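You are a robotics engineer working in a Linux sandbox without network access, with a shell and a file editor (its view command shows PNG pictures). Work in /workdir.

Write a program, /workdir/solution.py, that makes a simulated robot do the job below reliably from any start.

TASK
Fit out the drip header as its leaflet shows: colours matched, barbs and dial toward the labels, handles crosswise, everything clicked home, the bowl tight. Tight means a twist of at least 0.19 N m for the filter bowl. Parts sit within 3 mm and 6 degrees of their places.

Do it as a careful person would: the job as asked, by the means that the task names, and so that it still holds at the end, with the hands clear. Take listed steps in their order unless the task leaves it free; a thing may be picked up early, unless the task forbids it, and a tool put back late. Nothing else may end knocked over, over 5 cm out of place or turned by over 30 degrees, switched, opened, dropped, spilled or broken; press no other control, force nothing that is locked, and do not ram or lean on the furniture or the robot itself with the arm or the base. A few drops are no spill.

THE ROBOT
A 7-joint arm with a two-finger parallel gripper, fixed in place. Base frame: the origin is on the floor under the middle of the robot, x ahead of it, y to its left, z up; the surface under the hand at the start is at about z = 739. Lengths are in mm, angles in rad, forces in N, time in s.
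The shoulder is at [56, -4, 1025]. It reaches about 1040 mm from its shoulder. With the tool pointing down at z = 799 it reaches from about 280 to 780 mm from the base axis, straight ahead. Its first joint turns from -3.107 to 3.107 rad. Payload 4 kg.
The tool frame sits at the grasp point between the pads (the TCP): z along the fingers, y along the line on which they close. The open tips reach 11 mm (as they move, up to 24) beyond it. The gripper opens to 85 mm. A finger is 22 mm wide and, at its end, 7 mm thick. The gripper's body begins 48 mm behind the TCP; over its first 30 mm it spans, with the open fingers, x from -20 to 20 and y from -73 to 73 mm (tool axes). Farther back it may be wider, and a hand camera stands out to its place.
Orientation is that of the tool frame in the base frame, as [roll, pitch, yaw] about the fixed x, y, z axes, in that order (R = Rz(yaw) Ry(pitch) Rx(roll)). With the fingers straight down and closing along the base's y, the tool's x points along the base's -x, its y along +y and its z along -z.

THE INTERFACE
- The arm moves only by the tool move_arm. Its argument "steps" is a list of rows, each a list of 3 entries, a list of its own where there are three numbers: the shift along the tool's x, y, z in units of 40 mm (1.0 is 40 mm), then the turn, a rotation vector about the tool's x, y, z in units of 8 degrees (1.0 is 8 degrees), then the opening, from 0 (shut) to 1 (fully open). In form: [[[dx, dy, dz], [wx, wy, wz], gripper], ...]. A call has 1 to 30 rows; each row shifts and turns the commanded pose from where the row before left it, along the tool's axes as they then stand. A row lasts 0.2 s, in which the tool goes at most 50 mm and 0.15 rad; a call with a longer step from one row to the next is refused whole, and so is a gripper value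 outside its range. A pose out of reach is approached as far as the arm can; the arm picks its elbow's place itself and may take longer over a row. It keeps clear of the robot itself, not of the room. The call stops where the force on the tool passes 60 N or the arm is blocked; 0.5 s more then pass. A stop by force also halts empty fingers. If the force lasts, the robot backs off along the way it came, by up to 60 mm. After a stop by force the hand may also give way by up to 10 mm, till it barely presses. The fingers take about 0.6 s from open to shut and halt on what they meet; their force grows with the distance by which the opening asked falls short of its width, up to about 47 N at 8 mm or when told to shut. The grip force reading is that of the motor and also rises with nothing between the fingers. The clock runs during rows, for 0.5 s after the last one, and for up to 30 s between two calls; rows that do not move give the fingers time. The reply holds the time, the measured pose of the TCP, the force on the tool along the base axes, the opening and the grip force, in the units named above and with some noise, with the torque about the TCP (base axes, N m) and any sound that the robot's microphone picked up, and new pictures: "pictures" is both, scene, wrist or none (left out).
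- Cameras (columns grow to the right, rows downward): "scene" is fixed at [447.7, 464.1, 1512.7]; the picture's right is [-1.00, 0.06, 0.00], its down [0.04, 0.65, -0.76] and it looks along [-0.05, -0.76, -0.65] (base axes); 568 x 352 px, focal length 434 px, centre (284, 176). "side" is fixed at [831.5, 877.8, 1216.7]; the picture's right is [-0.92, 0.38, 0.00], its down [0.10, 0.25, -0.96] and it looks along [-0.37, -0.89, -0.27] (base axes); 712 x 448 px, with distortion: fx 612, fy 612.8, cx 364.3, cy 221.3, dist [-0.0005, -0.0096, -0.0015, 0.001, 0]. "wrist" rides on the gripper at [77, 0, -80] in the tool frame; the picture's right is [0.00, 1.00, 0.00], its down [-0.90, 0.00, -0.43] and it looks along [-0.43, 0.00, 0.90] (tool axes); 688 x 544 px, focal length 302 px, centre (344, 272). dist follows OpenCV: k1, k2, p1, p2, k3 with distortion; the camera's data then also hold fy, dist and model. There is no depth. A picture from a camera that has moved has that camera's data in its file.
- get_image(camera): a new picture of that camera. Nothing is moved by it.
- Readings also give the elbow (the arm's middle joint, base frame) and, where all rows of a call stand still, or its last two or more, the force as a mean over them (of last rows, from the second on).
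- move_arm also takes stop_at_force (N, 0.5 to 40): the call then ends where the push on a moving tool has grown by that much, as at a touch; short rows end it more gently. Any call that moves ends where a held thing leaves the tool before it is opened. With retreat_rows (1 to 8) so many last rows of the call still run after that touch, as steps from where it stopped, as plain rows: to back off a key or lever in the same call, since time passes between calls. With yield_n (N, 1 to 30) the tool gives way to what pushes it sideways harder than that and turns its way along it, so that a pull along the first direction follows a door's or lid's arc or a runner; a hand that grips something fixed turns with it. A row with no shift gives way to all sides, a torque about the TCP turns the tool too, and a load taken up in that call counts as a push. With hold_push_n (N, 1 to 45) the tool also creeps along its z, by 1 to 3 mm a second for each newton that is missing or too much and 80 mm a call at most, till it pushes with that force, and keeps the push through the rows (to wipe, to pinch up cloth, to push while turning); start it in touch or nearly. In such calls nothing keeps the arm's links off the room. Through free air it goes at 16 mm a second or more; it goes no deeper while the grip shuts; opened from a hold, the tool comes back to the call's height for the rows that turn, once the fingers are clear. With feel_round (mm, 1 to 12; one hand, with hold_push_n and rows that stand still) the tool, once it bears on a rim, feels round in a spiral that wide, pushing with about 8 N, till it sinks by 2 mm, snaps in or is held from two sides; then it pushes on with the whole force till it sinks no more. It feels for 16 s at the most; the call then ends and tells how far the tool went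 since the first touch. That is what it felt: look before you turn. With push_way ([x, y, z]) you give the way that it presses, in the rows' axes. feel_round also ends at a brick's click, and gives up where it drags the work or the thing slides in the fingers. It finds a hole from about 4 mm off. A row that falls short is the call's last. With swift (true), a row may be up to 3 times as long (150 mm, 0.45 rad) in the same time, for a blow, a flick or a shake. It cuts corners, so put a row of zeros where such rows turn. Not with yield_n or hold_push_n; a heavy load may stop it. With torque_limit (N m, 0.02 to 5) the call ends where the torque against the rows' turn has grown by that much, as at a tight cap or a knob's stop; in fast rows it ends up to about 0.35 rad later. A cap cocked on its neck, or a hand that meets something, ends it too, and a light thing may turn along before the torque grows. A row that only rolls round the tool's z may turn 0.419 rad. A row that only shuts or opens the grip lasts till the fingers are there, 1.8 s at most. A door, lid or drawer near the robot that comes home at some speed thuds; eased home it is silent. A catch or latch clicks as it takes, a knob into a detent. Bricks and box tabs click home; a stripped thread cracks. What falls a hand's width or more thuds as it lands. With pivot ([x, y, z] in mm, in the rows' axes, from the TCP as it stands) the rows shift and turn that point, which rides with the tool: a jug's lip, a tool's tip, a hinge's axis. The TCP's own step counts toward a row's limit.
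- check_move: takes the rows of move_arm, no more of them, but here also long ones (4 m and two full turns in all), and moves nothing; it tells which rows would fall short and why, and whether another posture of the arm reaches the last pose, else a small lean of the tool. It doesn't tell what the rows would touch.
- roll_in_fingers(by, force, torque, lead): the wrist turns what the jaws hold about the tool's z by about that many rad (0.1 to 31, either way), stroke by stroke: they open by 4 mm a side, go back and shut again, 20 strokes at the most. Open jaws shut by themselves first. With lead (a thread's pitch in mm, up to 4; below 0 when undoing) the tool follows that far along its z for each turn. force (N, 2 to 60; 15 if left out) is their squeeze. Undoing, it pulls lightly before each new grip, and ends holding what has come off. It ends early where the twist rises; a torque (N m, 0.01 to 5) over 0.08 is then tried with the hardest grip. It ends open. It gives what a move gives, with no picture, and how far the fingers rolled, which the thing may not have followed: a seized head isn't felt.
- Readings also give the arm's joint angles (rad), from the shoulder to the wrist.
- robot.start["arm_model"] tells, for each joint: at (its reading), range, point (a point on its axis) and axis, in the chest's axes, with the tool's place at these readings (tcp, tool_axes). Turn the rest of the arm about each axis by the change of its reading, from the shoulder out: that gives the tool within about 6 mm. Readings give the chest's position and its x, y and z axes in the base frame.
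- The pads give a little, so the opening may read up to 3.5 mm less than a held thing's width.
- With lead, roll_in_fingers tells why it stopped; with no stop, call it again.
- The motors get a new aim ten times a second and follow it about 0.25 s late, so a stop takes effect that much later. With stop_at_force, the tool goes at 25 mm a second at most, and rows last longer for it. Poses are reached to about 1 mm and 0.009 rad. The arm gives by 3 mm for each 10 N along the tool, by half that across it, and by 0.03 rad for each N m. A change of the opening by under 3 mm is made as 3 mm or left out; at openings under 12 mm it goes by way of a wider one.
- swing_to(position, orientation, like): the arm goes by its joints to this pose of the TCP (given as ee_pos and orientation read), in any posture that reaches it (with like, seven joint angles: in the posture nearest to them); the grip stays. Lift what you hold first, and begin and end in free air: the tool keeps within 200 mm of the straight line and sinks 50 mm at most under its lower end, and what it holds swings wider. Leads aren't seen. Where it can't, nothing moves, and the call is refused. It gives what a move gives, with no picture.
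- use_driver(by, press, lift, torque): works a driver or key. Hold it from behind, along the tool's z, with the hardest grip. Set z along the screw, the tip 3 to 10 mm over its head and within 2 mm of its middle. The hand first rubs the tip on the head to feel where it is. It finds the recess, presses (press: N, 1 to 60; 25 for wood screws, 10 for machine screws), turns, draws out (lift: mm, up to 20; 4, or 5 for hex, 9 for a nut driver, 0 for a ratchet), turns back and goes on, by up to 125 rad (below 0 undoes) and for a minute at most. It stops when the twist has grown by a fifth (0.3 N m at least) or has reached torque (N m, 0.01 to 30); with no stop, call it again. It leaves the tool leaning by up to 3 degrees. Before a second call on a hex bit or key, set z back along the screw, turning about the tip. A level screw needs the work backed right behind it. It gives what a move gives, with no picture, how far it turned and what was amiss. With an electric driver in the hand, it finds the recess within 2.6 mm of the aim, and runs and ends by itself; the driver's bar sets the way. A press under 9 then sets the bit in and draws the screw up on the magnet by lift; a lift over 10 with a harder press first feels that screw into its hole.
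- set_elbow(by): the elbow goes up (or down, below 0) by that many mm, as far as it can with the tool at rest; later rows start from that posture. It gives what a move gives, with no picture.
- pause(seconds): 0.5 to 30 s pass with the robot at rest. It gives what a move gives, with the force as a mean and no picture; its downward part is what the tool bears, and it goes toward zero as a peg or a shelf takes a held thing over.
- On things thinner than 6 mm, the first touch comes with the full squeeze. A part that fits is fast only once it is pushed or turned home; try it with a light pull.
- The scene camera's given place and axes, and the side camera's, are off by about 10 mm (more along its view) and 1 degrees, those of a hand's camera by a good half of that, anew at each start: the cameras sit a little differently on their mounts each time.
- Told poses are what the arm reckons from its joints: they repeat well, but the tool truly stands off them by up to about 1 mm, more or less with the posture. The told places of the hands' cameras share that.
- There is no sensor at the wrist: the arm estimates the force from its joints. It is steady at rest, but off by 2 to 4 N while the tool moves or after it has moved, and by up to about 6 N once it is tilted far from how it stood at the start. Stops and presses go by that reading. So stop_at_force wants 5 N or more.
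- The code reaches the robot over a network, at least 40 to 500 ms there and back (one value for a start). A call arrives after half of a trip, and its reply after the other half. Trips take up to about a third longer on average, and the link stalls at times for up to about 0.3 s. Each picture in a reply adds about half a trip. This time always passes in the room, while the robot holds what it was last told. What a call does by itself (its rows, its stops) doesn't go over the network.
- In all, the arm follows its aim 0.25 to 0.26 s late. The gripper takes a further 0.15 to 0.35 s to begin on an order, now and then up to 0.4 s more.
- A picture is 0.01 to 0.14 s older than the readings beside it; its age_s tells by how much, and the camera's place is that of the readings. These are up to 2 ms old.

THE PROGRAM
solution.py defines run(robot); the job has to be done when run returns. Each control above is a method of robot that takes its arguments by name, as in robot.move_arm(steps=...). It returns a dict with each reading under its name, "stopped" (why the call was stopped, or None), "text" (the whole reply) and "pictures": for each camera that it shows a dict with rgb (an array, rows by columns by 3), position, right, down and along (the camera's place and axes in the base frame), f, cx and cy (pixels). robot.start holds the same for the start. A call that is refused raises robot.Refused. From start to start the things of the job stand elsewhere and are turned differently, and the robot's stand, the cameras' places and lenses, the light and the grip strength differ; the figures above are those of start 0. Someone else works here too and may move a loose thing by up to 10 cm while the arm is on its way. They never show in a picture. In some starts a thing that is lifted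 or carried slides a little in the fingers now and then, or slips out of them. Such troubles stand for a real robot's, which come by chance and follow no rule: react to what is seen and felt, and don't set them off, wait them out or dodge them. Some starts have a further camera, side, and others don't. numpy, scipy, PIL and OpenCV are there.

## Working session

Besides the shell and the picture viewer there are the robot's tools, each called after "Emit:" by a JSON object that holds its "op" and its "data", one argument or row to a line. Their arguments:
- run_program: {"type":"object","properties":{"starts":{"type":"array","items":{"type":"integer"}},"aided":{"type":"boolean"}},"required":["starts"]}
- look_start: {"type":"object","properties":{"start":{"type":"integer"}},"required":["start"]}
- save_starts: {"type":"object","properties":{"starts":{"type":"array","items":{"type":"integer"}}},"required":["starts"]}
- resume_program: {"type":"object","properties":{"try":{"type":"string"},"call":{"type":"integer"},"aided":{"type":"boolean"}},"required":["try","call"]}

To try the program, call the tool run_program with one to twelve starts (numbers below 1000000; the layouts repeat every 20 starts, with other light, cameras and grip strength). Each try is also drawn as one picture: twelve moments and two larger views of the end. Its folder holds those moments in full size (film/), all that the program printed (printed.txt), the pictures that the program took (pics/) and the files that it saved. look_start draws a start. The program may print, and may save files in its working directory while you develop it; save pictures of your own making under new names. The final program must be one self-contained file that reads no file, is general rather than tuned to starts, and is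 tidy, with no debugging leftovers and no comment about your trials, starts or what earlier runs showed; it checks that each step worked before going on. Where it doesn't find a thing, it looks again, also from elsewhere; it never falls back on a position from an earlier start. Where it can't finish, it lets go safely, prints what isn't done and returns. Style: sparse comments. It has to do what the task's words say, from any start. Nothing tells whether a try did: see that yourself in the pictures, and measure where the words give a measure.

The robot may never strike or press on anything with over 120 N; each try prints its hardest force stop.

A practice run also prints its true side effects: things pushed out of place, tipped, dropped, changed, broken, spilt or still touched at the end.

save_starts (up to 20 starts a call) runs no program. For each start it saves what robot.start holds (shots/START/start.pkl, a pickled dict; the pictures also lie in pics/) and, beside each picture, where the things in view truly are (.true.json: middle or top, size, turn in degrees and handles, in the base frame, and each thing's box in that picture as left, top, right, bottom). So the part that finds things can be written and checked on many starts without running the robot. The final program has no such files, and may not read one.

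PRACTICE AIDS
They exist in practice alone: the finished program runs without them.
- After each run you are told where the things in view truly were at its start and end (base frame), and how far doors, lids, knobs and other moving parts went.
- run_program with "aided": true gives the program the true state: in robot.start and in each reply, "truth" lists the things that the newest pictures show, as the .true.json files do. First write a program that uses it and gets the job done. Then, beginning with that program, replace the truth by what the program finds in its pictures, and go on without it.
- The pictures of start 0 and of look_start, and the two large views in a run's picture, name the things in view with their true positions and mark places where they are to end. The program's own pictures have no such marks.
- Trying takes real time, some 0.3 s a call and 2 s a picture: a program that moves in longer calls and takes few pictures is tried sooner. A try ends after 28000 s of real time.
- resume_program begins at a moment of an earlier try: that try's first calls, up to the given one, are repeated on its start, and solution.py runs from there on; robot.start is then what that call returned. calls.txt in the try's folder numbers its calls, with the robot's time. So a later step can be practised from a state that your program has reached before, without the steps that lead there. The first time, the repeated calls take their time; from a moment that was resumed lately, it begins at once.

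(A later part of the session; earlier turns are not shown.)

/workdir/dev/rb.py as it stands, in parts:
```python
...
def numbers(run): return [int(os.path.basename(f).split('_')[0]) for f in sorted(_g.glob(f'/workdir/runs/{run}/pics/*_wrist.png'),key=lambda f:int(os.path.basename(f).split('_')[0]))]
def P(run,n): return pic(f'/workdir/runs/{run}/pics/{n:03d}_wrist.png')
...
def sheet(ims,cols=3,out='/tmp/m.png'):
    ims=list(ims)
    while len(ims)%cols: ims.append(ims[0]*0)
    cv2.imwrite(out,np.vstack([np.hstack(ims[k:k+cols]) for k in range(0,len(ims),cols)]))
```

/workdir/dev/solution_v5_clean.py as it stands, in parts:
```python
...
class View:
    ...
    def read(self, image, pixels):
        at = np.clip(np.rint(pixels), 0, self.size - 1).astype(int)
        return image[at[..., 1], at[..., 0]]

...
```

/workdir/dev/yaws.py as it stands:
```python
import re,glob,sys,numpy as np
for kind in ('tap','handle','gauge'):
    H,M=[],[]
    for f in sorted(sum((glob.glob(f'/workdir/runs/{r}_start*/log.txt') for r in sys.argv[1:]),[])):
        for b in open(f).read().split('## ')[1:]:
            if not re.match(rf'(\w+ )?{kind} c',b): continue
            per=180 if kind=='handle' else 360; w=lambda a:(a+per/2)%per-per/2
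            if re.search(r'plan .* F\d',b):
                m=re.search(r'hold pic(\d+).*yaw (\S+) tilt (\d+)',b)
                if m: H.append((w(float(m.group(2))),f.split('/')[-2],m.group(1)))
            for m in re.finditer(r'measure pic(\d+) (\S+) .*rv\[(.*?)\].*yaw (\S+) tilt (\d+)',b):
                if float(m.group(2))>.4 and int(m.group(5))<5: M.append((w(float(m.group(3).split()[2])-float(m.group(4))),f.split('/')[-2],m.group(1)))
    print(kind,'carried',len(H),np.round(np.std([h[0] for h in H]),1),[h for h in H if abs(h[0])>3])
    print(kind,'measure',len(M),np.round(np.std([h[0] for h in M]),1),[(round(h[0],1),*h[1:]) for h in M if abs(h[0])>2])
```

```bash
cd /workdir; cat src/70_job.py; cat dev/rb.py; cat dev/h_log.py dev/h_short.py dev/h_run.py dev/build.py
```

```text
class Hand:
    """Picks parts up, carries them and puts them in place, watching and feeling each step."""

    def __init__(self, pilot):
        self.pilot, self.arm, self.model, self.scene = pilot, pilot.arm, pilot.model, pilot.scene
        self.grasp = self.gap = self.imprint = None

    def go_near(self, T, lift, end):
        """Travels to a pose near T, in a posture from which T and the ways out of it can be reached."""
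        joints = self.model.easiest(*ways_out(T, lift))
        if joints is None or (joints := self.model.track(joints, end)) is None:
            raise Trouble('it is out of reach')
        self.pilot.travel(joints)

    def move(self, T, stride=25.0, **options):
        if not self.arm.line(T, stride, **options):
            raise Trouble(f'the arm stopped: {self.arm.stopped}')

    def follow(self, part, T, view, afresh):
        """Finds the part in a near view; the tool pose T as it has moved with the part, or None if that is far."""
        before = part.pose
        if afresh:
            self.scene.review(part, view)
        elif (found := self.scene.polish(part, before, [view], 1.0))[0] > part.least - 0.25:
            part.put(found[1])
        twist = rotvec(part.pose[:3, :3] @ before[:3, :3].T)
        if part.lead == GLIMPSED or part.apart(before, part.pose) > 12 or np.linalg.norm(twist) > 0.25:
            return None
        return pose(t=apply(part.pose, part.middle)) @ turn(twist[2]) @ pose(t=-apply(before, part.middle)) @ T

    def pick(self, part, grasp):
        """Lifts the part; False if it does not lie as was thought."""
        T = part.pose @ grasp.approach
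        part.misses.append(T)
        self.arm.opening = (hand_room(T, grasp.width, self.pilot.obstacles(part))[1] or 85) / 85
        self.go_near(T, HOVER, backed(T, HOVER))
        if (T := self.follow(part, T, self.pilot.picture(part), True)) is None:
            return False
        T = shifted(T, max(1.2 - over_table(T, grasp.width), 0) * EZ)
        opening = hand_room(T, grasp.width, self.pilot.obstacles(part), 0.3)[1]
        if opening is None:
            return False
        self.arm.opening = opening / 85
        self.move(backed(T, 40))
        self.move(T, 6, stop_at_force=10)
        self.arm.settle(T)
        if (T := self.follow(part, T, self.pilot.picture(part), False)) is None:
            raise Trouble(f'the {part} has moved')
        self.arm.settle(shifted(T, (self.arm.tool[2, 3] - T[2, 3]) * EZ), 1.0)
        self.arm.set_gap(0)
        if not -5 < self.arm.gap - grasp.width < 2.5:
            self.arm.set_gap(opening)
            raise Trouble(f'the fingers missed the {part}')
        hold = inv(self.arm.tool) @ part.pose @ grasp.approach @ inv(grasp.tool)
        hold[1, 3] -= apply(hold, part.middle)[1]
        self.pilot.held, self.pilot.hold, self.grasp, self.gap = part, hold, grasp, self.arm.gap
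        self.imprint = Imprint(self.pilot.picture(), part, hold, grasp.width)
        self.move(shifted(self.arm.tool, 20 * EZ), 8)
        self.move(shifted(self.arm.tool, (HOVER - 20) * EZ))
        part.misses, part.mirages = [], []
        return True

    def sweep(self, part, T, stroke):
        """Pushes a part along with the shut fingertips."""
        self.arm.set_gap(0)
        self.go_near(T, HOVER, backed(T, HOVER))
        self.move(backed(T, 35))
        self.move(T, 5, stop_at_force=8)
        self.arm.line(shifted(T, stroke), 3, stop_at_force=12)
        part.put(shifted(part.pose, self.arm.tool[:3, 3] - T[:3, 3]), GLIMPSED)
        self.move(T, 8)
        self.back_off()

    def holding(self):
        return self.pilot.held is not None and self.arm.gap > self.grasp.width - 7

    def check_hold(self):
        """Notes how the part has slid in the fingers since they shut."""
        part = self.pilot.held
        if not self.holding():
            raise Trouble('it has slipped out of the fingers')
        if self.imprint:
            view = self.pilot.picture()
            sights = [(view, self.scene.solids(part) + self.scene.labels + view.fingers)]
            self.pilot.hold = self.imprint.find(view, lambda hold: self.scene.judge(part, view.tool @ hold, sights)[0])
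            if self.pilot.hold is None or abs(self.arm.gap - self.gap) > 2.5:
                self.pilot.hold, self.imprint = self.imprint.hold, None
                raise Trouble('it has turned in the fingers')

    def carry(self, goal):
        """Brings the held part over its goal."""
        part = self.pilot.held
        T, lift = goal @ inv(self.pilot.hold), self.scene.lift(part, goal)
        self.go_near(T, lift, shifted(T, lift * EZ))
        self.check_hold()
        T = goal @ inv(self.pilot.hold)
        if clearance(T, hand_balls(self.grasp.width), self.pilot.obstacles(part)) < -2 or over_table(T, self.grasp.width) < -5:
            raise Trouble(f'the {part} has slid too far in the fingers')
        self.move(shifted(T, lift * EZ))

    def foot(self):
        return (self.arm.tool @ self.pilot.hold)[2, 3] - TABLE

    def lower(self, goal, slow_from, force):
        """Takes the held part down to just under this pose, till it bears on something."""
        T = goal @ inv(self.pilot.hold)
        start = self.arm.tool[2, 3] - T[2, 3]
        heights = [*np.arange(start, slow_from, -5.0)[1:], *np.arange(min(start, slow_from), -4, -2.0)]
        self.arm.follow([shifted(T, height * EZ) for height in heights], stop_at_force=force)
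        if not self.holding():
            raise Trouble('it has slipped out of the fingers')

    def down(self):
        return (-self.arm.tool[2, :3]).tolist()

    def push(self, force):
        """Pushes straight down. The loaded arm bends outward, so the rows take the tool as far inward."""
        arm, held = self.arm, min(force, 45)
        T = shifted(arm.tool, 0.11 * (held - arm.force[2]) * unit((self.model.shoulder - arm.tool[:3, 3]) * [1, 1, 0]))
        arm.follow([between(arm.tool, T, 0.5)] + [T] * 5, hold_push_n=held, push_way=self.down())
        if force > held:
            arm.line(shifted(arm.tool, -0.6 * (force - held) * EZ), 1)

    def set_down(self, place):
        """Sets the held part down and lets it go."""
        part, goal = self.pilot.held, place.goal
        for force in (7, 12):
            self.lower(goal, 8, force)
            if self.foot() < goal[2, 3] - TABLE + 3:
                break
        landed = self.imprint and abs(self.foot() + TABLE - goal[2, 3]) < 5
        self.let_go(goal, place.opening)
        part.lead = EXPECTED if landed else GLIMPSED
        self.back_off()

    def enter(self, goal):
        """Sets the held part into its seat, feeling for the hole where it meets the rim."""
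        part = self.pilot.held
        for width in (3, 6):
            above = shifted(goal, (part.over - part.seat + 10) * EZ) @ inv(self.pilot.hold)
            if self.arm.line(above, 10, stop_at_force=12):
                self.arm.settle(above)
            self.lower(goal, part.rim - part.seat + 4, part.drag + 8)
            if self.is_in(goal, part.depths[0]):
                return
            self.arm.rest(2, hold_push_n=part.drag + part.feel, push_way=self.down(), feel_round=width)
            if self.is_in(goal, part.depths[1]):
                return
            self.push(5)
            self.move(shifted(self.arm.tool, (part.over + 15 - self.foot()) * EZ), 10)
            self.check_hold()
        raise Trouble(f'the {part} does not go in')

    def is_in(self, goal, depth):
        if not self.holding():
            raise Trouble('it has slipped out of the fingers')
        return np.hypot(*(self.arm.tool @ self.pilot.hold - goal)[:2, 3]) < 8 and self.foot() < self.pilot.held.rim - depth

    def push_home(self, part, forces):
        """Pushes down ever harder till the part clicks or something gives way, and eases off again."""
        start, gap = self.arm.tool, self.arm.gap

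        def over():
            return ((part.clicks and self.arm.clicked) or np.hypot(*(self.arm.tool - start)[:2, 3]) > 4
                    or abs(self.arm.gap - gap) > 2.5 or (self.pilot.held and self.foot() < part.seat - 4))

        for force in forces:
            for _ in range(4):
                before = self.arm.tool[2, 3]
                if not over():
                    self.push(force)
                if before - self.arm.tool[2, 3] < 3.5:
                    break
        self.push(5)

    def let_go(self, T, opening):
        """Opens the fingers on a part that then rests at this pose."""
        self.arm.set_gap(opening)
        self.pilot.held.put(T)
        self.pilot.held = None

    def back_off(self):
        self.move(backed(self.arm.tool, 25), 8)
        self.move(backed(self.arm.tool, HOVER - 25))

    def reach_down(self, part, height, gap):
        """Goes over a seated part; returns the tool pose with the fingertips at this height on its axis."""
        tip, solids = apply(part.pose, (0, 0, height)), self.pilot.obstacles(part)
        for lean in np.arange(0, 36, 3) * DEG:
            way_in = unit((tip - self.model.shoulder) * [1, 1, 0]) * np.sin(lean) - EZ * np.cos(lean)
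            tools = np.array([backed(frame(way_in, level(k * np.pi / 6), tip), fingertip(gap)) for k in range(12)])
            costs = strain_at(self.model, tools, 45) + [hand_room(T, gap, solids)[0] for T in tools]
            if costs.min() < 3:
                self.arm.opening = gap / 85
                self.go_near(tools[costs.argmin()], 45, backed(tools[costs.argmin()], 45))
                return tools[costs.argmin()]
        raise Trouble(f'the top of the {part} is out of reach')

    def press(self, part, extra):
        """Presses a seated part down with the fingertips; returns how high its foot then stands."""
        T = self.reach_down(part, part.height - part.stem, part.press_gap)
        self.arm.set_gap(part.press_gap)
        self.move(shifted(T, 20 * EZ))
        self.arm.settle(shifted(T, 20 * EZ))
        self.arm.line(shifted(T, -8 * EZ), 2, stop_at_force=7)
        self.push_home(part, [force + extra for force in part.presses])
        foot = apply(self.arm.tool, (0, 0, fingertip(part.press_gap) - 1.3))[2] - part.height + part.stem - TABLE
        self.move(shifted(self.arm.tool, 50 * EZ))
        return foot

    def slip_over(self, T, opening):
        """Brings the open fingers round a seated part."""
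        self.arm.opening = opening / 85
        self.go_near(T, HOVER, backed(T, HOVER))
        self.move(backed(T, 35))
        self.move(T, 6, stop_at_force=10)
        self.arm.settle(T)

    def straighten(self, cartridge, force):
        """Sets a cartridge upright in its bore by gripping it one way and then the other, and pushes it down."""
        tip = apply(self.scene.seat(cartridge), (0, 0, cartridge.rim - cartridge.seat + 6))
        T = backed(frame(-EZ, np.cross(tip - self.model.shoulder, EZ), tip), fingertip(14))
        self.slip_over(T, 30)
        self.arm.set_gap(0)
        self.arm.set_gap(30)
        T = T @ turn(np.pi / 2)
        self.move(T)
        self.arm.settle(T)
        self.arm.set_gap(0)
        if gripped := self.arm.gap > 8:
            self.push_home(cartridge, [force])
        self.arm.set_gap(30)
        self.back_off()
        if not gripped:
            raise Trouble(f'the {cartridge} is not in its seat')

    def square(self, part, grasp, angle):
        """Turns a seated part about its axis."""
        T = part.pose @ grasp.approach
        opening = hand_room(T, grasp.width, self.pilot.obstacles(part))[1]
        self.slip_over(T, opening)
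        self.arm.set_gap(0)
        self.arm.line(part.pose @ turn(angle) @ inv(part.pose) @ self.arm.tool, torque_limit=0.5)
        self.arm.set_gap(opening)
        part.put(part.pose @ turn(angle))

    def screw(self, bowl):
        """Turns the bowl down its thread, after a turn back if it has jammed before; True once it is tight."""
        T = self.reach_down(bowl, bowl.height - 30, 72)
        self.move(T, 6, stop_at_force=10)
        self.arm.settle(T)
        if bowl.home:
            self.arm.call('roll_in_fingers', by=-5.0, force=45, torque=3 * TIGHT, lead=-3)
        tight = False
        for _ in range(4):
            self.arm.call('roll_in_fingers', by=25.0, force=30, torque=TIGHT, lead=3)
            if tight := 'twist' in (self.arm.stopped or ''):
                break
        self.arm.set_gap(76)
        self.back_off()
        return tight


TIGHT = 0.45
TRIES, STALLS = 20, 3  # moves for one part, and attempts to set it right before it is taken out again


class Job:
    """Works through the leaflet's steps."""

    def __init__(self, pilot):
        self.pilot, self.arm, self.scene, self.hand = pilot, pilot.arm, pilot.scene, Hand(pilot)
        self.busy = None  # the part that the hand is at

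    def inspect(self, part, views):
        """Measures how a part stands in its seat, in these views and those that show how it is turned."""
        top = apply(self.scene.header, (part.x, 0, 110))
        for side in part.sides:
            views = views + self.pilot.look(apply(self.scene.header, (part.x, side, 270)), top, None, part)
        score, T = self.scene.verify(part, views)
        if score > part.least - 0.1:
            part.put(T, EXPECTED)
        elif not (part.home and part.clicks):
            raise Trouble(f'the {part} is not seen in its seat')

    def leave(self, part):
        """Takes the open hand off a part in its seat, and judges whether it is fitted."""
        views = [self.pilot.picture(part)]
        self.hand.back_off()
        self.inspect(part, views + [self.pilot.picture(part)])
        part.fitted = part.home and self.scene.true_to_seat(part) and part.pose[2, 3] - TABLE < part.seat + 3.5

    def finish(self, part):
        """Drives home a part that stands in its seat, harder each time, and feels how high it then stands."""
        self.busy, self.arm.clicked, extra = part, False, 4 * part.stalls
        if isinstance(part, Bowl):
            part.home = self.hand.screw(part)
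        elif isinstance(part, Cartridge):
            self.hand.straighten(part, 28 + extra)
        high = self.hand.press(part, extra) - part.seat
        if part.clicks:
            part.home |= self.arm.clicked or (high < 0.5 and part.stalls == STALLS - 1)
        elif not isinstance(part, Bowl):
            part.home = high < 1.7 + 0.3 * part.stalls
        if not (part.home and -3.5 < high < 2.5):
            part.stalls = min(part.stalls + 1, STALLS - (isinstance(part, Bowl) and part.home))
            raise Trouble(f'the {part} does not go home')
        if part.turns:
            self.inspect(part, [self.pilot.picture(part)])
        else:
            part.put(self.scene.seat(part))
        part.fitted = self.scene.true_to_seat(part)

    def square(self, plan):
        self.busy = part = plan.part
        part.stalls += 1
        self.hand.square(part, plan.grasp, -self.scene.twist(part))
        self.leave(part)

    def carry_out(self, plan):
        part, goal, hand = plan.part, plan.place.goal, self.hand
        self.busy = part
        if not hand.pick(part, plan.grasp):
            return
        part.home, part.stalls = False, 0
        hand.carry(goal)
        if not self.scene.in_seat(part, goal):
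            part.moves += 1
            hand.set_down(plan.place)
            return
        self.arm.clicked = False
        hand.enter(goal)
        hand.push_home(part, part.pushes if plan.final else ())
        high = hand.foot() - part.seat
        part.home = self.arm.clicked if part.clicks else isinstance(part, Pack) and abs(high) < 2.5
        hand.let_go(shifted(goal, np.clip(high, 0, part.rim - part.seat) * EZ), plan.place.opening)
        self.leave(part)

    def advance(self, part):
        """Makes one move toward fitting a part, once all things that may have moved are found again."""
        self.busy = None
        for thing in self.scene.things:
            if thing.pose is not None and thing is not part:
                with contextlib.suppress(Trouble):
                    find(self.pilot, thing)
        find(self.pilot, part)
        seated = self.scene.in_seat(part, part.pose) and part.stalls < STALLS
        if seated and self.scene.true_to_seat(part):
            return self.finish(part)
        plan = plan_for(self.pilot, part)
        if seated and plan and plan.final and abs(self.scene.twist(part)) < 30 * DEG:
            return self.square(plan)
        if not plan or plan.cost > 14:
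            plan = plan_room_for(self.pilot, part, plan.cost - 5 if plan else 25) or plan
        if plan:
            return self.carry_out(plan)
        self.busy = part
        if sweep := plan_sweep(self.pilot, part):
            return self.hand.sweep(part, *sweep)
        raise Stuck(f'there is no way to take hold of the {part}')

    def recover(self):
        """Frees the hand after a step has failed; what it still holds goes down on the table."""
        pilot, arm, hand, part = self.pilot, self.arm, self.hand, self.pilot.held
        for _ in range(2):
            if hand.holding():
                with contextlib.suppress(Trouble):
                    return self.put_aside(part)
        if pilot.held:
            if hand.holding():
                arm.line(shifted(arm.tool, (TABLE - lowest(arm.tool, pilot.load())) * EZ), 4, stop_at_force=7)
            hand.let_go(self.scene.landing(part, arm.tool @ pilot.hold), hand.grasp.width + 12)
            part.moves = 0
        if self.busy:
            self.busy.lead = GLIMPSED
        if lowest(arm.tool, pilot.load()) < TABLE + 55 or clearance(arm.tool, pilot.load(), self.scene.solids()) < 20:
            arm.line(backed(arm.tool, 50), 10, stop_at_force=25)
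        return None

    def put_aside(self, part):
        hand = self.hand
        if hand.foot() < part.over + 15:
            hand.move(shifted(self.arm.tool, (part.over + 15 - hand.foot()) * EZ), 10)
        hand.check_hold()
        T, spots = self.arm.tool @ self.pilot.hold, free_spots(self.pilot, part, self.arm.tool[:3, 3])
        for rest in [part.settled(T)] + [part.resting(rest, 0, EZ) for rest in part.rests]:
            if place := table_goals(self.pilot, part, rest, spots).place(hand.grasp._replace(tool=inv(self.pilot.hold))):
                part.moves = 0
                hand.carry(place.goal)
                return hand.set_down(place)
        raise Trouble(f'there is no place for the {part}')

    def fit(self, parts):
        """Fits the parts of one step, in any order; one that gives trouble waits for the others."""
        waiting, tries = list(parts), collections.Counter()
        while waiting:
            part = waiting[0]
            tries[part] += 1
            try:
                self.advance(part)
            except Trouble as trouble:
                print(f'{part}: {trouble}')
                self.recover()
                tries[part] += TRIES // 4 * isinstance(trouble, Stuck)
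                waiting = waiting[1:] + [part]
            waiting = [part for part in waiting if not part.fitted and tries[part] < TRIES]
        return all(part.fitted for part in parts)

    def do(self):
        for thing in self.scene.things:
            with contextlib.suppress(Trouble):
                find(self.pilot, thing)
        for _, parts in itertools.groupby(self.scene.parts, type):
            if not self.fit(list(parts)):
                break


def run(robot):
    pilot = Pilot(robot)
    try:
        survey(pilot)
        Job(pilot).do()
    except Trouble as trouble:
        print(trouble)
    with contextlib.suppress(Trouble):
        pilot.arm.set_gap(85 if pilot.held else pilot.arm.gap)
        pilot.arm.rise(60)
    undone = [str(part) for part in pilot.scene.parts if not part.fitted] if pilot.scene else ['any part']
    print('Not fitted: ' + ', '.join(undone) if undone else 'The drip header is fitted out.')
# rebuild the scene of a clean run from its survey pictures: sc=scene_of('023_start74'); V(sc,731,gap)
exec(open('/workdir/dev/rp.py').read())
def numbers(run): return [int(os.path.basename(f).split('_')[0]) for f in sorted(_g.glob(f'/workdir/runs/{run}/pics/*_wrist.png'),key=lambda f:int(os.path.basename(f).split('_')[0]))]
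def P(run,n): return pic(f'/workdir/runs/{run}/pics/{n:03d}_wrist.png')
def scene_of(run):
    f=f'/tmp/rb_{run}.pkl'
    if not os.path.exists(f):
        views=[View(P(run,n),85,MOUNT) for n in numbers(run)[1:10]]
        H,eye,_=calibrate(views,list(COLOURS)); sc=Scene(H,list(COLOURS)); sc.white=np.median([v.white for v in views],0)
        for v in views: v.set_eye(eye); v.balance(sc)
        if (l:=find_leaflet(views,H)) is not None: sc.leaflet=LEAFLET.at(l)
        for t in sc.things:
            s,T=sc.search(t,views); t.put(T if s>t.least else None,EXPECTED)
        pickle.dump((H,eye,sc.white,sc.leaflet.corners,{str(t):t.pose for t in sc.things}),open(f,'wb'))
    H,eye,white,leaf,poses=pickle.load(open(f,'rb')); sc=Scene(H,list(COLOURS)); sc.white=white; sc.leaflet=Solid(leaf,'print'); sc.eye=eye; sc.run=run
    for t in sc.things: t.put(poses[str(t)],EXPECTED)
    sc.by={str(t):t for t in sc.things}
    s=int(run.split('start')[1]); s=s if os.path.exists(f'/workdir/shots/{s}') else s%20
    sc.start=pickle.load(open(f'/workdir/shots/{s}/start.pkl','rb')); sc.model=Kinematics(sc.start)
    return sc
def fit_upto(sc,name):
    for p in sc.parts:
        if str(p)==name: break
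        p.put(sc.seat(p)); p.home=p.fitted=True
def V(sc,n,gap): return View(P(sc.run,n),gap,sc.eye,sc)
def rel(sc,T):
    F=inv(sc.header)@T; return f'{F[:3,3].round(1)} rv{(rotvec(F[:3,:3])/DEG).round(1)} z{F[:3,2].round(2)}'
def pilot_of(sc):
    class R: start=sc.start
    p=Pilot(R); p.scene,p.eye=sc,sc.eye; return p
def sheet(ims,cols=3,out='/tmp/m.png'):
    ims=list(ims)
    while len(ims)%cols: ims.append(ims[0]*0)
    cv2.imwrite(out,np.vstack([np.hstack(ims[k:k+cols]) for k in range(0,len(ims),cols)]))
import pickle, os, time, re, traceback
np.set_printoptions(precision=1, suppress=True, linewidth=220)
NAMES={'cartridge':'flow cartridge','tap':'line tap','handle':'tap handle','gauge':'pressure gauge','spine':'filter spine','disc pack':'filter disc pack','bowl':'filter bowl'}
class D: log=None; t=0; n=0; pic=0; truth={}; P=None; quiet=False
def tname(p): return (p.colour+' ' if p.colour in COLOURS else '')+NAMES.get(p.name,p.name)
def log(*a):
    if D.log: print(*[f'{x:.1f}' if isinstance(x,(float,np.floating)) else x for x in a],file=D.log,flush=True)
def hv(v): return np.asarray(v,float)@D.P.scene.header[:3,:3]
def vs_truth(p,T=None):
    T=p.pose if T is None else T; t=D.truth.get(tname(p))
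    if not t or T is None: return ''
    c=apply(T,(p.corners.max(0)+p.corners.min(0))/2); hy=heading(D.P.scene.header[:3,0])/DEG
    return f"[err {hv(c-t['centre'])} true {apply(inv(D.P.scene.header),t['centre'])} yaw {wrap(t['yaw']-hy,360):.0f} tilt {t['tilt']}]"
def rel(T):
    F=inv(D.P.scene.header)@T; return f'{F[:3,3]} rv{rotvec(F[:3,:3])/DEG}'
class Spy:
    def __init__(s,r): s.r=r; s.start=r.start; s.Refused=r.Refused
    def __getattr__(s,name):
        def call(**k):
            try: x=getattr(s.r,name)(**k)
            except s.Refused as e: D.n+=1; log('    REFUSED',name,str(e)[:30],*([D.P.arm.joints.round(2).tolist(),np.round(k['like'],2).tolist()] if name=='swing_to' else [])); raise
            D.n+=1; D.t=x.get('time',D.t)
            if name=='get_image': D.pic+=1; D.truth={t['name']:t for t in x.get('truth',[])}
            extra=' | '.join(l for l in x.get('text','').split('\n') if l and not re.match(r'(time|ee_pos|orientation|wrist_force|ft_torque|finger_gap|grasp_force|joint|elbow|chest|mean force|picture)',l))
            opts={a:b for a,b in k.items() if a in('stop_at_force','hold_push_n','feel_round','torque','torque_limit')}
            if name!='get_image' and (x.get('stopped') or 'heard' in extra or 'hold_push_n' in k or name=='roll_in_fingers'):
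                T=pose(Rotation.from_euler('xyz',x['orientation']).as_matrix(),x['ee_pos']); P=D.P
                log(f'    c{D.n} t{D.t:.0f}',*opts.items(),'foot' if P.held else 'tcp',apply(inv(P.scene.header),(T@P.hold if P.held else T)[:3,3]) if P.scene else '','F',np.array(x['wrist_force']).round(),'gap',x['finger_gap'],extra[:200])
            return x
        return call
def wrapm(cls,name,after=None,before=None):
    old=getattr(cls,name)
    def new(self,*a,**k):
        b=before(self,*a) if before else None
        x=old(self,*a,**k)
        if after: after(self,x,b,*a)
        return x
    setattr(cls,name,new)
def state():
    sc=D.P.scene
    return dict(model=D.P.model,H=sc.header,eye=D.P.eye,white=sc.white,leaflet=sc.leaflet.corners,opening=D.P.arm.opening,
                things={str(t):(t.pose,t.last,getattr(t,'home',0),getattr(t,'fitted',0),getattr(t,'moves',0),t.lead) for t in sc.things})
def b_adv(self,p):
    log(f'## {p} c{D.n} t{D.t:.0f} pic{D.pic} cpu{time.process_time():.0f}')
    if not D.quiet: s=state(); s['model']=vars(s['model']); pickle.dump(s,open(f'state_{D.n}.pkl','wb'))
wrapm(Job,'advance',lambda self,x,b,p:log('  ->',p,'home',p.home,'fitted',p.fitted) if p.home else None,b_adv)
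_plan_for=plan_for
def plan_for(pilot,p):
    t=time.process_time(); pl=_plan_for(pilot,p)
    log('  plan',p,'none' if not pl else f'{"F" if pl.final else "s"}{pl.cost:.1f} {tilt_of(p.pose@pl.grasp.approach)/DEG:.0f}/{tilt_of(pl.place.goal@pl.grasp.tool)/DEG:.0f} w{pl.grasp.width} tcp{pl.grasp.tool[:3,3]} open{pl.place.opening}',f'up{p.pose[2,2]:.2f} cpu{time.process_time()-t:.1f}')
    return pl
def a_follow(self,x,b,p,T,view,afresh):
    sc=self.scene
    log('  hover' if afresh else '  down',f'pic{D.pic}','LOST' if p.pose is None else f'moved {hv(p.last-apply(b,p.middle))} apart {p.apart(b,p.pose):.1f} score {sc.judge(p,p.pose,sc.sights(p,p.pose,[view]))[0]:.2f}',vs_truth(p),'REPLAN' if x is None else '')
wrapm(Hand,'follow',a_follow,lambda self,p,*a:p.pose)
def a_pick(self,x,b,p,g): log(f'  picked gap {self.arm.gap} edges {len(self.imprint.points)}' if x else '  not picked')
wrapm(Hand,'pick',a_pick)
def a_imp(self,x,b,view,judge):
    p=D.P.held
    if x is None: return log(f'  hold pic{D.pic} UNSEEN',vs_truth(p,view.tool@self.hold))
    log(f'  hold pic{D.pic}','' if x is self.hold else f'SLID {apply(x,p.middle)-apply(self.hold,p.middle)} {rotvec(x[:3,:3]@self.hold[:3,:3].T)/DEG}',vs_truth(p,view.tool@x))
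wrapm(Imprint,'find',a_imp)
wrapm(Hand,'sweep',before=lambda self,p,T,st:log('  SWEEP',p,hv(st),'tilt',tilt_of(T)/DEG))
_study=study
def study(pilot,t):
    a,c,T0=D.pic,time.process_time(),t.pose; _study(pilot,t)
    log(f'  STUDY {t} pic{a+1}-{D.pic} t{D.t:.0f} cpu{time.process_time()-c:.0f}',getattr(D,'st',''),'LOST' if t.pose is None else f'{rel(t.pose)} up{t.pose[2,2]:.2f} apart {t.apart(T0,t.pose):.0f}',vs_truth(t,T0 if t.pose is None else None)); D.st=''
wrapm(Scene,'study',lambda self,x,b,p,v,r:setattr(D,'st',f'{r[0]:.2f}>{x[0]:.2f}'))
wrapm(Hand,'is_in',lambda self,x,b,g,d:log('  in' if x else '  NOT in','foot',self.foot()))
wrapm(Hand,'press',lambda self,x,b,p,e:log('  pressed foot',x,'click',self.arm.clicked))
wrapm(Hand,'let_go',before=lambda self,T,o:log('  let go',self.foot()-(T[2,3]-TABLE)))
wrapm(Hand,'square',before=lambda self,p,g,a:log('  SQUARE',a/DEG))
def a_measure(self,x,b,p,views): log(f'  measure pic{D.pic} {x[0]:.2f}',rel(x[1]),vs_truth(p,x[1]))
wrapm(Scene,'verify',a_measure)
def a_update(self,x,b,view,*w):
    for t,(T,l) in zip(self.things,b):
        if t.pose is not T or t.lead!=l: log(f'  update pic{D.pic}',t,'DOUBT' if t.pose is T else 'found' if T is None else f'apart {t.apart(T,t.pose):.0f} up {T[2,2]:.1f}>{t.pose[2,2]:.1f}',vs_truth(t))
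wrapm(Scene,'update',a_update,lambda self,*a:[(t.pose,t.lead) for t in self.things])
def b_recover(self): log('  TROUBLE',re.sub(r'\s+',' ',traceback.format_exc().strip().split('\n')[-1]),'@',[f.name for f in traceback.extract_tb(__import__('sys').exc_info()[2])][1:])
wrapm(Job,'recover',before=b_recover)
wrapm(Pilot,'__init__',before=lambda self,r:setattr(D,'P',self))
wrapm(Job,'do',before=lambda self:log(f'surveyed t{D.t:.0f} missing',[str(t) for t in self.scene.things if t.pose is None]))
def do(self):
    log(f'surveyed t{D.t:.0f} missing',[str(t) for t in self.scene.things if t.pose is None])
    n=int(os.getcwd().split('start')[-1].split('_')[0]); cols=COLOURS[n%3:n%3+2]
    for _, parts in itertools.groupby(self.scene.parts, type):
        self.fit([p for p in parts if p.colour in cols or p.colour not in COLOURS])
Job.do=do
TRIES=6
_run=run
def run(robot):
    D.log=open('log.txt','a')
    _run(Spy(robot))
    log(f'END t{D.t:.0f} cpu{time.process_time():.0f} calls{D.n} pics{D.pic}',[str(p) for p in D.P.scene.parts if not p.fitted])
import sys,glob
# build.py [harness.py ...] : concatenates src into solution.py
s=''.join(open(f).read() for f in sorted(glob.glob('/workdir/src/*.py')))
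for h in sys.argv[1:]: s+='\n\n'+open(h).read()
open('/workdir/solution.py','w').write(s)
```

```bash
cd /workdir; export OMP_NUM_THREADS=1; cat dev/rp.py dev/L.py; cat dev/holds.py dev/mkpairs.py dev/pairs.py | head -90; python3 dev/yaws.py 023 | head -30; ls runs | sed 's/_start.*//' | uniq | tr '\n' ' '
```

```text
# helpers to reload pictures and states of a logged run
exec(open('/workdir/dev/L.py').read())
def load_state(run,call=None,pic_no=None):
    d=f'/workdir/runs/{run}'
    if call is None:
        heads=[(int(c),int(p)) for c,p in __import__('re').findall(r'## .* c(\d+) t\d+ pic(\d+)',open(d+'/log.txt').read())]
        call=[c for c,p in heads if p<pic_no][-1]
    s=pickle.load(open(f'{d}/state_{call}.pkl','rb')); sc=Scene(s['H'],list(COLOURS)); sc.white=s['white']; sc.leaflet=Solid(s['leaflet'],'print')
    for t in sc.things:
        T,last,t.home,t.fitted,t.moves,*l=s['things'][str(t)]; t.put(T,l[0] if l else EXPECTED); t.last=last
    sc.by={str(t):t for t in sc.things}; sc.eye=s['eye']; sc.model=Kinematics.__new__(Kinematics); vars(sc.model).update(s['model'])
    return sc
def view_of(run,n,sc,gap):
    return View(pic(sorted(_g.glob(f'/workdir/runs/{run}/pics/*_wrist.png'))[n]),gap,sc.eye,sc)
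def overlay(v,solids,im=None,col=(0,255,0)):
    im=gam(v,.7) if im is None else im
    for s in solids:
        p=v.cast(s)
        if len(p): cv2.polylines(im,[cv2.convexHull(np.rint(p*8).astype(np.int32))],True,col,1,cv2.LINE_AA,3)
    return im
import glob as _g, json, pickle, sys, time, os
exec(''.join(open(f).read() for f in sorted(_g.glob('/workdir/src/*.py'))))
np.set_printoptions(precision=2, suppress=True, linewidth=190)
def pic(p):
    d=json.load(open(p.replace('.png','.json'))); d['rgb']=cv2.imread(p)[...,::-1].copy(); return d
exec(open('/workdir/dev/masks.py').read())
import re,sys,glob,collections
import numpy as np
S=collections.defaultdict(list)
for f in sorted(sum([glob.glob(f'/workdir/runs/{r}_start*/log.txt') for r in sys.argv[1:]],[])):
    for l in open(f):
        if l.startswith('  plan'): part=re.match(r'  plan (.*?) (?:none|[Fs]\d)',l).group(1).split()[-1]
        if m:=re.match(r'  hold (pic\d+) score (\S+) (SLID .*?\] .*?\])?.*err \[(.*?)\].*tilt (\d+)',l):
            e=np.array(m.group(4).split(),float); sc=float(m.group(2)); S[part].append((sc,np.hypot(*e[:2])))
            if m.group(3) or np.linalg.norm(e)>3: print(f.split('/')[-2][9:],part,m.group(1),sc,re.sub(' +',' ',m.group(3) or ''),'err',e,'t',m.group(5))
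for k,v in S.items(): v=np.array(v); print(k,len(v),'score',np.percentile(v[:,0],[0,10,50]).round(2),'xy err',np.percentile(v[:,1],[50,90,100]).round(1))
# mkpairs.py RUN : (imprint picture, check picture, hold, true slide) of a logged aided run -> dev/pairs_RUN.pkl
exec(open('/workdir/dev/rp.py').read())
import re
def vec(s): return np.array(s.split(),float)
out=[]
for f in sorted(_g.glob(f'/workdir/runs/{sys.argv[1]}_start*/log.txt')):
    run=f.split('/')[-2]
    for b in open(f).read().split('## ')[1:]:
        if '  hold pic' not in b or 'picked gap' not in b or not re.search(r'down pic.*true \[',b): continue
        sc=load_state(run,int(re.search(r' c(\d+) ',b).group(1)))
        for m in re.finditer(r'STUDY (.*?) pic.*? \[(.*?)\] rv\[(.*?)\] up',b):
            sc.by[m.group(1)].put(sc.header@pose(rot(vec(m.group(3))*DEG),vec(m.group(2))),STUDIED)
        name,w,op=re.findall(r'plan (.*?) [Fs]\d.* w(\d+) .*open(\d+)',b)[-1]; p=sc.by[name]; w=int(w)
        n=int(re.search(r'hover pic(\d+)',b).group(1)); gap=float(re.search(r'picked gap (\S+)',b).group(1))
        sc.review(p,view_of(run,n,sc,w+18)); s,T=sc.polish(p,p.pose,[view_of(run,n+1,sc,w+18)],1.0)
        if s>p.least-.25: p.put(T)
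        v=view_of(run,n+2,sc,gap); hold=inv(v.tool)@p.pose; hold[1,3]-=apply(hold,p.middle)[1]
        t0=apply(sc.header,vec(re.search(r'down pic.*true \[(.*?)\]',b).group(1))); c0=apply(inv(v.tool),t0)
        for m in re.finditer(r'hold pic(\d+) .*true \[(.*?)\] yaw (\S+) tilt (\d+)',b):
            k=int(m.group(1)); u=view_of(run,k,sc,gap)
            out.append(dict(run=run,call=int(re.search(r' c(\d+) ',b).group(1)),name=name,w=w,gap=gap,ref=n+2,chk=k,hold=hold,c0=c0,true=apply(inv(u.tool),apply(sc.header,vec(m.group(2))))-c0,tilt=int(m.group(4))))
pickle.dump(out,open(f'/workdir/dev/pairs_{sys.argv[1]}.pkl','wb')); print(len(out))
for d in out:
    if np.hypot(*d['true'][::2])>2.2: print(d['run'],d['name'],d['chk'],d['true'].round(1),d['tilt'])
# pairs.py run:refpic:checkpic ... side-by-side crops
import sys,glob,cv2,numpy as np
out=[]
for a in sys.argv[1:]:
    r,*ns=a.split(':'); fs=sorted(glob.glob(f'/workdir/runs/{r.replace("_","_start")}/pics/*_wrist.png'))
    for n in ns:
        im=cv2.imread(fs[int(n)])[190:490,224:464]; im=(255*(im/255.)**.7).astype(np.uint8); cv2.putText(im,f'{r} {n}',(4,14),0,.5,(0,255,255)); out.append(im)
while len(out)%8: out.append(out[0]*0)
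cv2.imwrite('/tmp/m.png',np.vstack([np.hstack(out[i:i+8]) for i in range(0,len(out),8)]))
tap carried 0 nan []
tap measure 0 nan []
handle carried 0 nan []
handle measure 0 nan []
gauge carried 0 nan []
gauge measure 0 nan []
002 003 004 005 006 007 008 009 010 011 012 013 014 015 016 017 018 019 021 022 023 
numpy/_core/_methods.py:222: RuntimeWarning: Degrees of freedom <= 0 for slice
  ret = _var(a, axis=axis, dtype=dtype, out=out, ddof=ddof,
numpy/_core/_methods.py:180: RuntimeWarning: invalid value encountered in divide
  arrmean = um.true_divide(arrmean, div, out=arrmean,
numpy/_core/_methods.py:214: RuntimeWarning: invalid value encountered in scalar divide
  ret = ret.dtype.type(ret / rcount)
```

```bash
cd /workdir; grep -h -A14 '## gauge' runs/022_start6[5-9]/log.txt | cut -c1-220 | head -150
```

```text
## gauge c630 t984 pic118 cpu71
  plan gauge s7.2 58/30 w45 tcp[ 0.  12.2 61.4] open63 up0.03 cpu1.2
  hover pic119 moved [ 1.1  0.3 -1.2] apart 2.1 score 0.81 [err [-0.   1.  -1.6] true [ -64.9 -167.7   11.2] yaw 74 tilt 90] 
  down pic120 moved [-0. -0. -0.] apart 0.7 score 0.79 [err [-0.   1.  -1.5] true [ -64.9 -167.7   11.2] yaw 74 tilt 90] 
  picked gap 44.8 edges 284
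    REFUSED swing_to it found no way there; nothing [-0.88, 0.3, -0.1, 2.34, 1.66, -0.93, -0.61] [-0.57, 0.58, -0.05, 1.72, 1.06, 0.28, 0.15]
  hold pic122  [err [ 1.1 -0.6 -0.7] true [ 66.6   0.6 143.2] yaw 89 tilt 1]
    c651 t1021 ('stop_at_force', 8) foot [67.9 -0.2 72. ] F [1. 1. 1.] gap 44.8 stopped in row 8: the force on the tool changed by as much as was asked; the commanded pose now lies on the row's line, as far along as the 
  NOT in foot 71.8
    c652 t1027 ('hold_push_n', 8) ('feel_round', 3) foot [71.5 -0.6 59.7] F [0. 2. 2.] gap 44.8 the tool went since the first touch: [-3.2, -1.2, -12.6] | stopped in row 2: it sank and bears again, or is held from two si
  in foot 59.5
    c653 t1029 ('hold_push_n', 5) foot [71.5 -0.2 59.6] F [0. 2. 5.] gap 44.8 
  let go 0.2
  measure pic126 0.66 [68.5 -0.2 59.6] rv[ 0.  -0.  88.9] [err [-0.1 -0.1  0.4] true [68.7 -0.1 94.2] yaw 89 tilt 0]
## gauge c662 t1042 pic126 cpu76
  plan gauge F0.6 0/0 w22 tcp[ 0.   0.  57.8] open40 up1.00 cpu0.2
  hover pic127 moved [ 0.3 -0.  -1.6] apart 1.6 score 0.80 [err [ 0.2 -0.2 -1.2] true [68.7 -0.1 94.2] yaw 89 tilt 0] 
  down pic128 moved [ 0.2 -0.8  0.1] apart 0.8 score 0.91 [err [ 0.5 -1.  -1.1] true [68.7 -0.1 94.2] yaw 89 tilt 0] 
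  picked gap 22.0 edges 277
  hold pic130  [err [-1.3 -0.  -1. ] true [ 68.7  -0.1 143.2] yaw -0 tilt 0]
  in foot 57.8
    c680 t1072 ('hold_push_n', 20) foot [68.   0.6 57.8] F [-4.  4. 20.] gap 22.0 
    c681 t1074 ('hold_push_n', 30) foot [68.1 -0.  56.8] F [-4.  4. 30.] gap 22.0 heard: snap
    c682 t1076 ('hold_push_n', 5) foot [68.1 -0.  56.8] F [-1.  2.  5.] gap 22.0 
  let go -0.7
  measure pic134 0.43 [68.1  0.  56.2] rv[-0.  -0.  -0.3] [err [-0.6  0.1 -2. ] true [68.7 -0.1 93.2] yaw -0 tilt 0]
  -> gauge home True fitted True
## spine c692 t1090 pic134 cpu79
  plan spine F0.4 0/0 w15 tcp[ 0.   0.  53.6] open33 up1.00 cpu0.4
--
## gauge c591 t1028 pic118 cpu72
  plan gauge s8.0 1/0 w45 tcp[ 0.  15.2 47.5] open63 up-0.01 cpu1.6
  hover pic119 moved [ 0.2  0.4 -1.7] apart 2.9 score 0.86 [err [ 0.5  0.6 -0.4] true [-276.2   23.    10.9] yaw 159 tilt 90] 
  down pic120 moved [1.  0.4 0.2] apart 2.8 score 0.85 [err [ 1.5  0.9 -0.9] true [-276.2   23.    10.9] yaw 159 tilt 90] 
  picked gap 44.9 edges 300
  hold pic122  [err [ 0.3 -1.9 -1.7] true [-176.4  133.2   63.9] yaw 30 tilt 90]
  let go -0.7
## gauge c612 t1073 pic122 cpu76
  plan gauge s6.5 60/30 w45 tcp[ 0.  12.2 61.4] open63 up0.00 cpu0.5
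  hover pic123 moved [ 1.5  1.8 -0.7] apart 3.3 score 0.86 [err [ 1.7  0.5 -0.9] true [-176.4  132.2   10.9] yaw 30 tilt 90] 
  down pic124 moved [ 0.  -0.6  0.1] apart 0.7 score 0.83 [err [ 1.8 -0.1 -0.7] true [-176.4  132.2   10.9] yaw 30 tilt 90] 
  picked gap 44.9 edges 286
  hold pic126  [err [ 1.3 -0.5  0.1] true [ 66.8   0.6 141.9] yaw 60 tilt 1]
    c633 t1112 ('stop_at_force', 8) foot [67.2  0.2 72.5] F [-1.  1. -0.] gap 44.9 stopped in row 7: the force on the tool changed by as much as was asked; the commanded pose now lies on the row's line, as far along as t
  NOT in foot 72.6
    c634 t1119 ('hold_push_n', 8) ('feel_round', 3) foot [70.5 -1.4 60.2] F [-1.  1. -0.] gap 44.9 the tool went since the first touch: [-1.4, -3.0, -12.1] | stopped in row 2: it sank and bears again, or is held from two
  in foot 60.3
    c635 t1121 ('hold_push_n', 5) foot [70.7 -1.6 59.2] F [-2.  1.  4.] gap 44.9 
  let go -0.1
  measure pic130 0.72 [68.3  0.  58.7] rv[ 0.1  0.1 60.4] [err [ 0.6  0.4 -0.2] true [67.8 -0.4 93.9] yaw 60 tilt 0]
## gauge c644 t1137 pic130 cpu79
  plan gauge F0.6 0/0 w22 tcp[ 0.   0.  61.2] open40 up1.00 cpu0.2
  hover pic131 moved [-0.7  0.1 -0.2] apart 0.9 score 0.89 [err [-0.1  0.5 -0.4] true [67.8 -0.4 93.9] yaw 60 tilt 0] 
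  down pic132 moved [-0.1 -0.7 -0.4] apart 0.8 score 0.86 [err [-0.3 -0.2 -0.7] true [67.8 -0.4 93.9] yaw 60 tilt 0] 
  picked gap 21.8 edges 257
  hold pic134  [err [-0.1  0.7 -0.8] true [ 67.8  -0.4 142.9] yaw 0 tilt 0]
  in foot 58.1
    c663 t1176 ('hold_push_n', 20) foot [67.3  0.3 57.8] F [-5.  0. 20.] gap 21.8 
    c664 t1178 ('hold_push_n', 30) foot [67.   0.  56.9] F [-6.  0. 29.] gap 21.8 heard: snap
    c665 t1180 ('hold_push_n', 5) foot [67.  -0.1 57. ] F [-2.  2.  4.] gap 21.8 
  let go -0.5
  measure pic138 0.34 [68.9 -0.2 55. ] rv[0. 0. 1.] [err [ 1.   0.2 -2.9] true [67.8 -0.4 92.9] yaw 0 tilt 0]
  -> gauge home True fitted True
## spine c675 t1196 pic138 cpu82
  plan spine F0.4 0/0 w15 tcp[ 0.   0.  53.6] open33 up1.00 cpu0.6
--
## gauge c774 t1416 pic158 cpu101
  plan gauge s6.9 51/38 w45 tcp[ 0.  13.9 60.3] open63 up0.02 cpu1.3
  hover pic159 moved [-0.1 -0.1 -0.6] apart 2.0 score 0.77 [err [-0.3  0.6 -0.9] true [157.1  90.3  10.9] yaw 90 tilt 90] 
  down pic160 moved [ 0.  -0.3 -0.2] apart 0.5 score 0.77 [err [-0.2  0.3 -1.1] true [157.1  90.3  10.9] yaw 90 tilt 90] 
  picked gap 44.7 edges 260
  hold pic162  [err [1.1 0.4 0.7] true [ 67.2  -0.8 141.9] yaw 92 tilt 1]
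    c796 t1461 ('stop_at_force', 8) foot [67.9 -0.3 72. ] F [-2. -2. -0.] gap 44.7 stopped in row 8: the force on the tool changed by as much as was asked; the commanded pose now lies on the row's line, as far along as t
  NOT in foot 72.2
    c797 t1465 ('hold_push_n', 8) ('feel_round', 3) foot [69.5 -0.2 59.6] F [-2. -0.  1.] gap 44.7 the tool went since the first touch: [-1.0, 0.2, -12.7] | stopped in row 2: it sank and bears again, or is held from two 
  in foot 59.8
    c798 t1467 ('hold_push_n', 5) foot [69.6  0.2 59.5] F [-2. -0.  5.] gap 44.7 
  let go -0.1
  measure pic166 0.75 [67.9 -0.2 59. ] rv[ 0.   0.  92.1] [err [ 0.2 -0.1  0.1] true [67.9 -0.1 93.9] yaw 93 tilt 0]
## gauge c807 t1483 pic166 cpu106
  plan gauge F0.6 0/0 w22 tcp[ 0.   0.  57.8] open40 up1.00 cpu0.3
  hover pic167 moved [ 0.4  0.  -0.7] apart 0.8 score 0.83 [err [ 0.5 -0.1 -0.6] true [67.9 -0.1 93.9] yaw 93 tilt 0] 
  down pic168 moved [-0.4 -0.6  0.1] apart 0.8 score 0.90 [err [ 0.1 -0.7 -0.5] true [67.9 -0.1 93.9] yaw 93 tilt 0] 
  picked gap 22.0 edges 256
  hold pic170  [err [ 0.1 -0.1 -0.6] true [ 68.6   0.6 142.9] yaw -0 tilt 1]
  in foot 58.5
    c826 t1520 ('hold_push_n', 20) foot [67.1 -0.2 56.9] F [-2.  3. 19.] gap 22.0 heard: snap
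    c827 t1522 ('hold_push_n', 5) foot [67.  -0.2 56.9] F [-2.  3.  4.] gap 22.0 
  let go -0.6
  measure pic174 0.38 [68.  -0.3 56.2] rv[-0.  -0.  -0.2] [err [ 0.1 -0.3 -1.6] true [67.9 -0.1 92.9] yaw -0 tilt 0]
  -> gauge home True fitted True
## spine c837 t1539 pic174 cpu110
  plan spine F0.4 0/0 w15 tcp[ 0.   0.  53.6] open33 up1.00 cpu0.6
  hover pic175 moved [ 0.8 -0.5 -0. ] apart 1.0 score 0.81 [err [ 0.6 -0.3  0.3] true [-208.6  -24.6   51.9] yaw -13 tilt 0] 
--
## gauge c678 t1292 pic139 cpu89
  plan gauge s8.1 0/0 w45 tcp[ 0.  15.2 47.5] open63 up-0.00 cpu1.1
  hover pic140 moved [ 0.1  0.8 -0.9] apart 2.2 score 0.77 [err [ 0.4  0.5 -0.6] true [-184.2   23.    11.1] yaw -165 tilt 90] 
  down pic141 moved [-0.3 -0.2 -0.2] apart 0.7 score 0.76 [err [ 0.4  0.4 -0.7] true [-184.2   23.    11.1] yaw -165 tilt 90] 
  picked gap 44.8 edges 300
  hold pic143  [err [ 0.2 -0.5 -0.1] true [-189.2   37.    61.1] yaw -61 tilt 90]
  let go -0.2
## gauge c700 t1336 pic143 cpu92
  plan gauge s6.6 60/30 w45 tcp[ 0.  12.2 61.4] open63 up0.00 cpu0.5
  hover pic144 moved [-0.1 -0.4 -0.7] apart 1.5 score 0.80 [err [-0.1 -0.1 -0.8] true [-189.2   36.    11.1] yaw -60 tilt 90] 
  down pic145 moved [-0.5 -0.3 -0.1] apart 0.6 score 0.78 [err [-0.5 -0.4 -0.9] true [-189.2   36.    11.1] yaw -60 tilt 90] 
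  picked gap 44.8 edges 289
  hold pic147  [err [ 0.5 -1.   0.8] true [ 66.8   0.3 141.1] yaw 44 tilt 1]
    c718 t1384 ('stop_at_force', 8) foot [68.7  0.2 60.7] F [-0.  3.  0.] gap 44.8 stopped in row 12: the force on the tool changed by as much as was asked; the commanded pose now lies on the row's line, as far along as 
  in foot 60.6
    c719 t1387 ('hold_push_n', 5) foot [68.8  0.2 60.4] F [-0.  3.  4.] gap 44.8 
  let go 0.1
  measure pic151 0.73 [68.4  0.2 58.7] rv[-0.1 -0.  43.4] [err [ 0.6 -0.2 -0.4] true [67.8  0.3 94.1] yaw 44 tilt 0]
## gauge c728 t1406 pic151 cpu95
  plan gauge F0.6 0/0 w22 tcp[ 0.   0.  54.4] open40 up1.00 cpu0.2
  hover pic152 moved [-0.   0.1 -0.8] apart 0.9 score 0.78 [err [ 0.6 -0.1 -1.2] true [67.8  0.3 94.1] yaw 44 tilt 0] 
  down pic153 moved [-0.4 -0.5  0.4] apart 0.7 score 0.90 [err [ 0.2 -0.6 -0.8] true [67.8  0.3 94.1] yaw 44 tilt 0] 
  picked gap 22.0 edges 300
  hold pic155  [err [-0.6 -0.1 -1. ] true [ 67.8  -0.7 143.1] yaw 0 tilt 0]
    c746 t1442 ('stop_at_force', 8) foot [67.9  0.4 58.1] F [-2.  1.  2.] gap 22.0 stopped in row 12: the force on the tool changed by as much as was asked; the commanded pose now lies on the row's line, as far along as 
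  in foot 58.0
    c747 t1444 ('hold_push_n', 20) foot [67.9  0.8 57.9] F [-4.  2. 20.] gap 22.0 
    c748 t1446 ('hold_push_n', 30) foot [67.3  0.9 56.9] F [-3.  3. 31.] gap 22.0 heard: snap
    c749 t1448 ('hold_push_n', 5) foot [67.3  0.9 56.9] F [-0.  3.  5.] gap 22.0 
  let go -0.6
  measure pic159 0.36 [68.4 -0.  57.2] rv[-0.   0.   0.4] [err [ 0.6 -0.5 -0.9] true [67.8  0.3 93.1] yaw 0 tilt 0]
  -> gauge home True fitted True
## spine c758 t1463 pic159 cpu99
--
## gauge c685 t1248 pic134 cpu80
  plan gauge s7.4 58/38 w45 tcp[ 5.9 12.2 60.1] open63 up0.01 cpu1.2
  hover pic135 moved [-0.4 -0.2 -0.6] apart 2.3 score 0.87 [err [-0.2  0.3 -1.1] true [  61.4 -143.2   11. ] yaw 41 tilt 90] 
  down pic136 moved [ 0.6  0.  -0. ] apart 1.0 score 0.73 [err [ 0.4  0.4 -1. ] true [  61.4 -143.2   11. ] yaw 41 tilt 90] 
  picked gap 44.8 edges 297
  hold pic138  [err [1.8 1.1 0.1] true [ 66.1  -1.1 142. ] yaw 121 tilt 2]
    c709 t1296 ('stop_at_force', 8) foot [68.   0.7 71.8] F [1. 1. 1.] gap 44.8 stopped in row 7: the force on the tool changed by as much as was asked; the commanded pose now lies on the row's line, as far along as the 
  NOT in foot 71.8
    c710 t1302 ('hold_push_n', 8) ('feel_round', 3) foot [70.7  1.3 59.8] F [-1. -1.  2.] gap 44.8 the tool went since the first touch: [-2.1, -1.7, -12.2] | stopped in row 2: it sank and bears again, or is held from two
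  in foot 59.8
    c711 t1304 ('hold_push_n', 5) foot [70.5  1.4 59.6] F [-1. -1.  4.] gap 44.8 
  let go -0.0
  measure pic142 0.82 [67.9  0.1 58.7] rv[ -0.1  -0.1 121.5] [err [ 0.5  1.2 -0.3] true [67.5 -1.1 94. ] yaw 121 tilt 0]
## gauge c723 t1326 pic142 cpu85
  plan gauge F0.6 0/0 w22 tcp[ 0.   0.  61.2] open40 up1.00 cpu0.2
  hover pic143 moved [ 0.6  0.5 -0.7] apart 1.1 score 0.81 [err [ 1.   1.7 -1. ] true [67.5 -1.1 94. ] yaw 121 tilt 0] 
  down pic144 moved [ 0.3 -0.4  1.3] apart 1.4 score 0.82 [err [1.4 1.3 0.3] true [67.5 -1.1 94. ] yaw 121 tilt 0] 
  picked gap 22.0 edges 254
  hold pic146  [err [1.4 0.9 0.3] true [ 66.8  -0.4 142. ] yaw 0 tilt 0]
    c745 t1366 ('stop_at_force', 8) foot [68.1 -0.5 59.6] F [-1.  0.  1.] gap 22.0 stopped in row 12: the force on the tool changed by as much as was asked; the commanded pose now lies on the row's line, as far along as 
  in foot 59.6
```

```bash
cd /workdir; export OMP_NUM_THREADS=1; cat > /tmp/a.py <<'E'
exec(open('/workdir/dev/rb.py').read())
ims=[]
for r,ns in (('023_start74',(727,731,742)),('023_start79',(709,718,729)),('023_start81',(619,626,0)),('023_start82',(885,889,0))):
    N=numbers(r)
    for n in ns:
        if n==0: n=N[N.index(ns[1])+1]
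        im=P(r,n)['rgb'][150:500,169:519,::-1]; im=(255*(im/255.)**.6).astype(np.uint8).copy(); cv2.putText(im,f'{r[-2:]} {n}',(4,14),0,.5,(0,255,255)); ims.append(im)
sheet([ims[i] for i in (0,3,6,9,1,4,7,10,2,5,8,11)],4)
E
python3 /tmp/a.py
```

```text
(no output)
```

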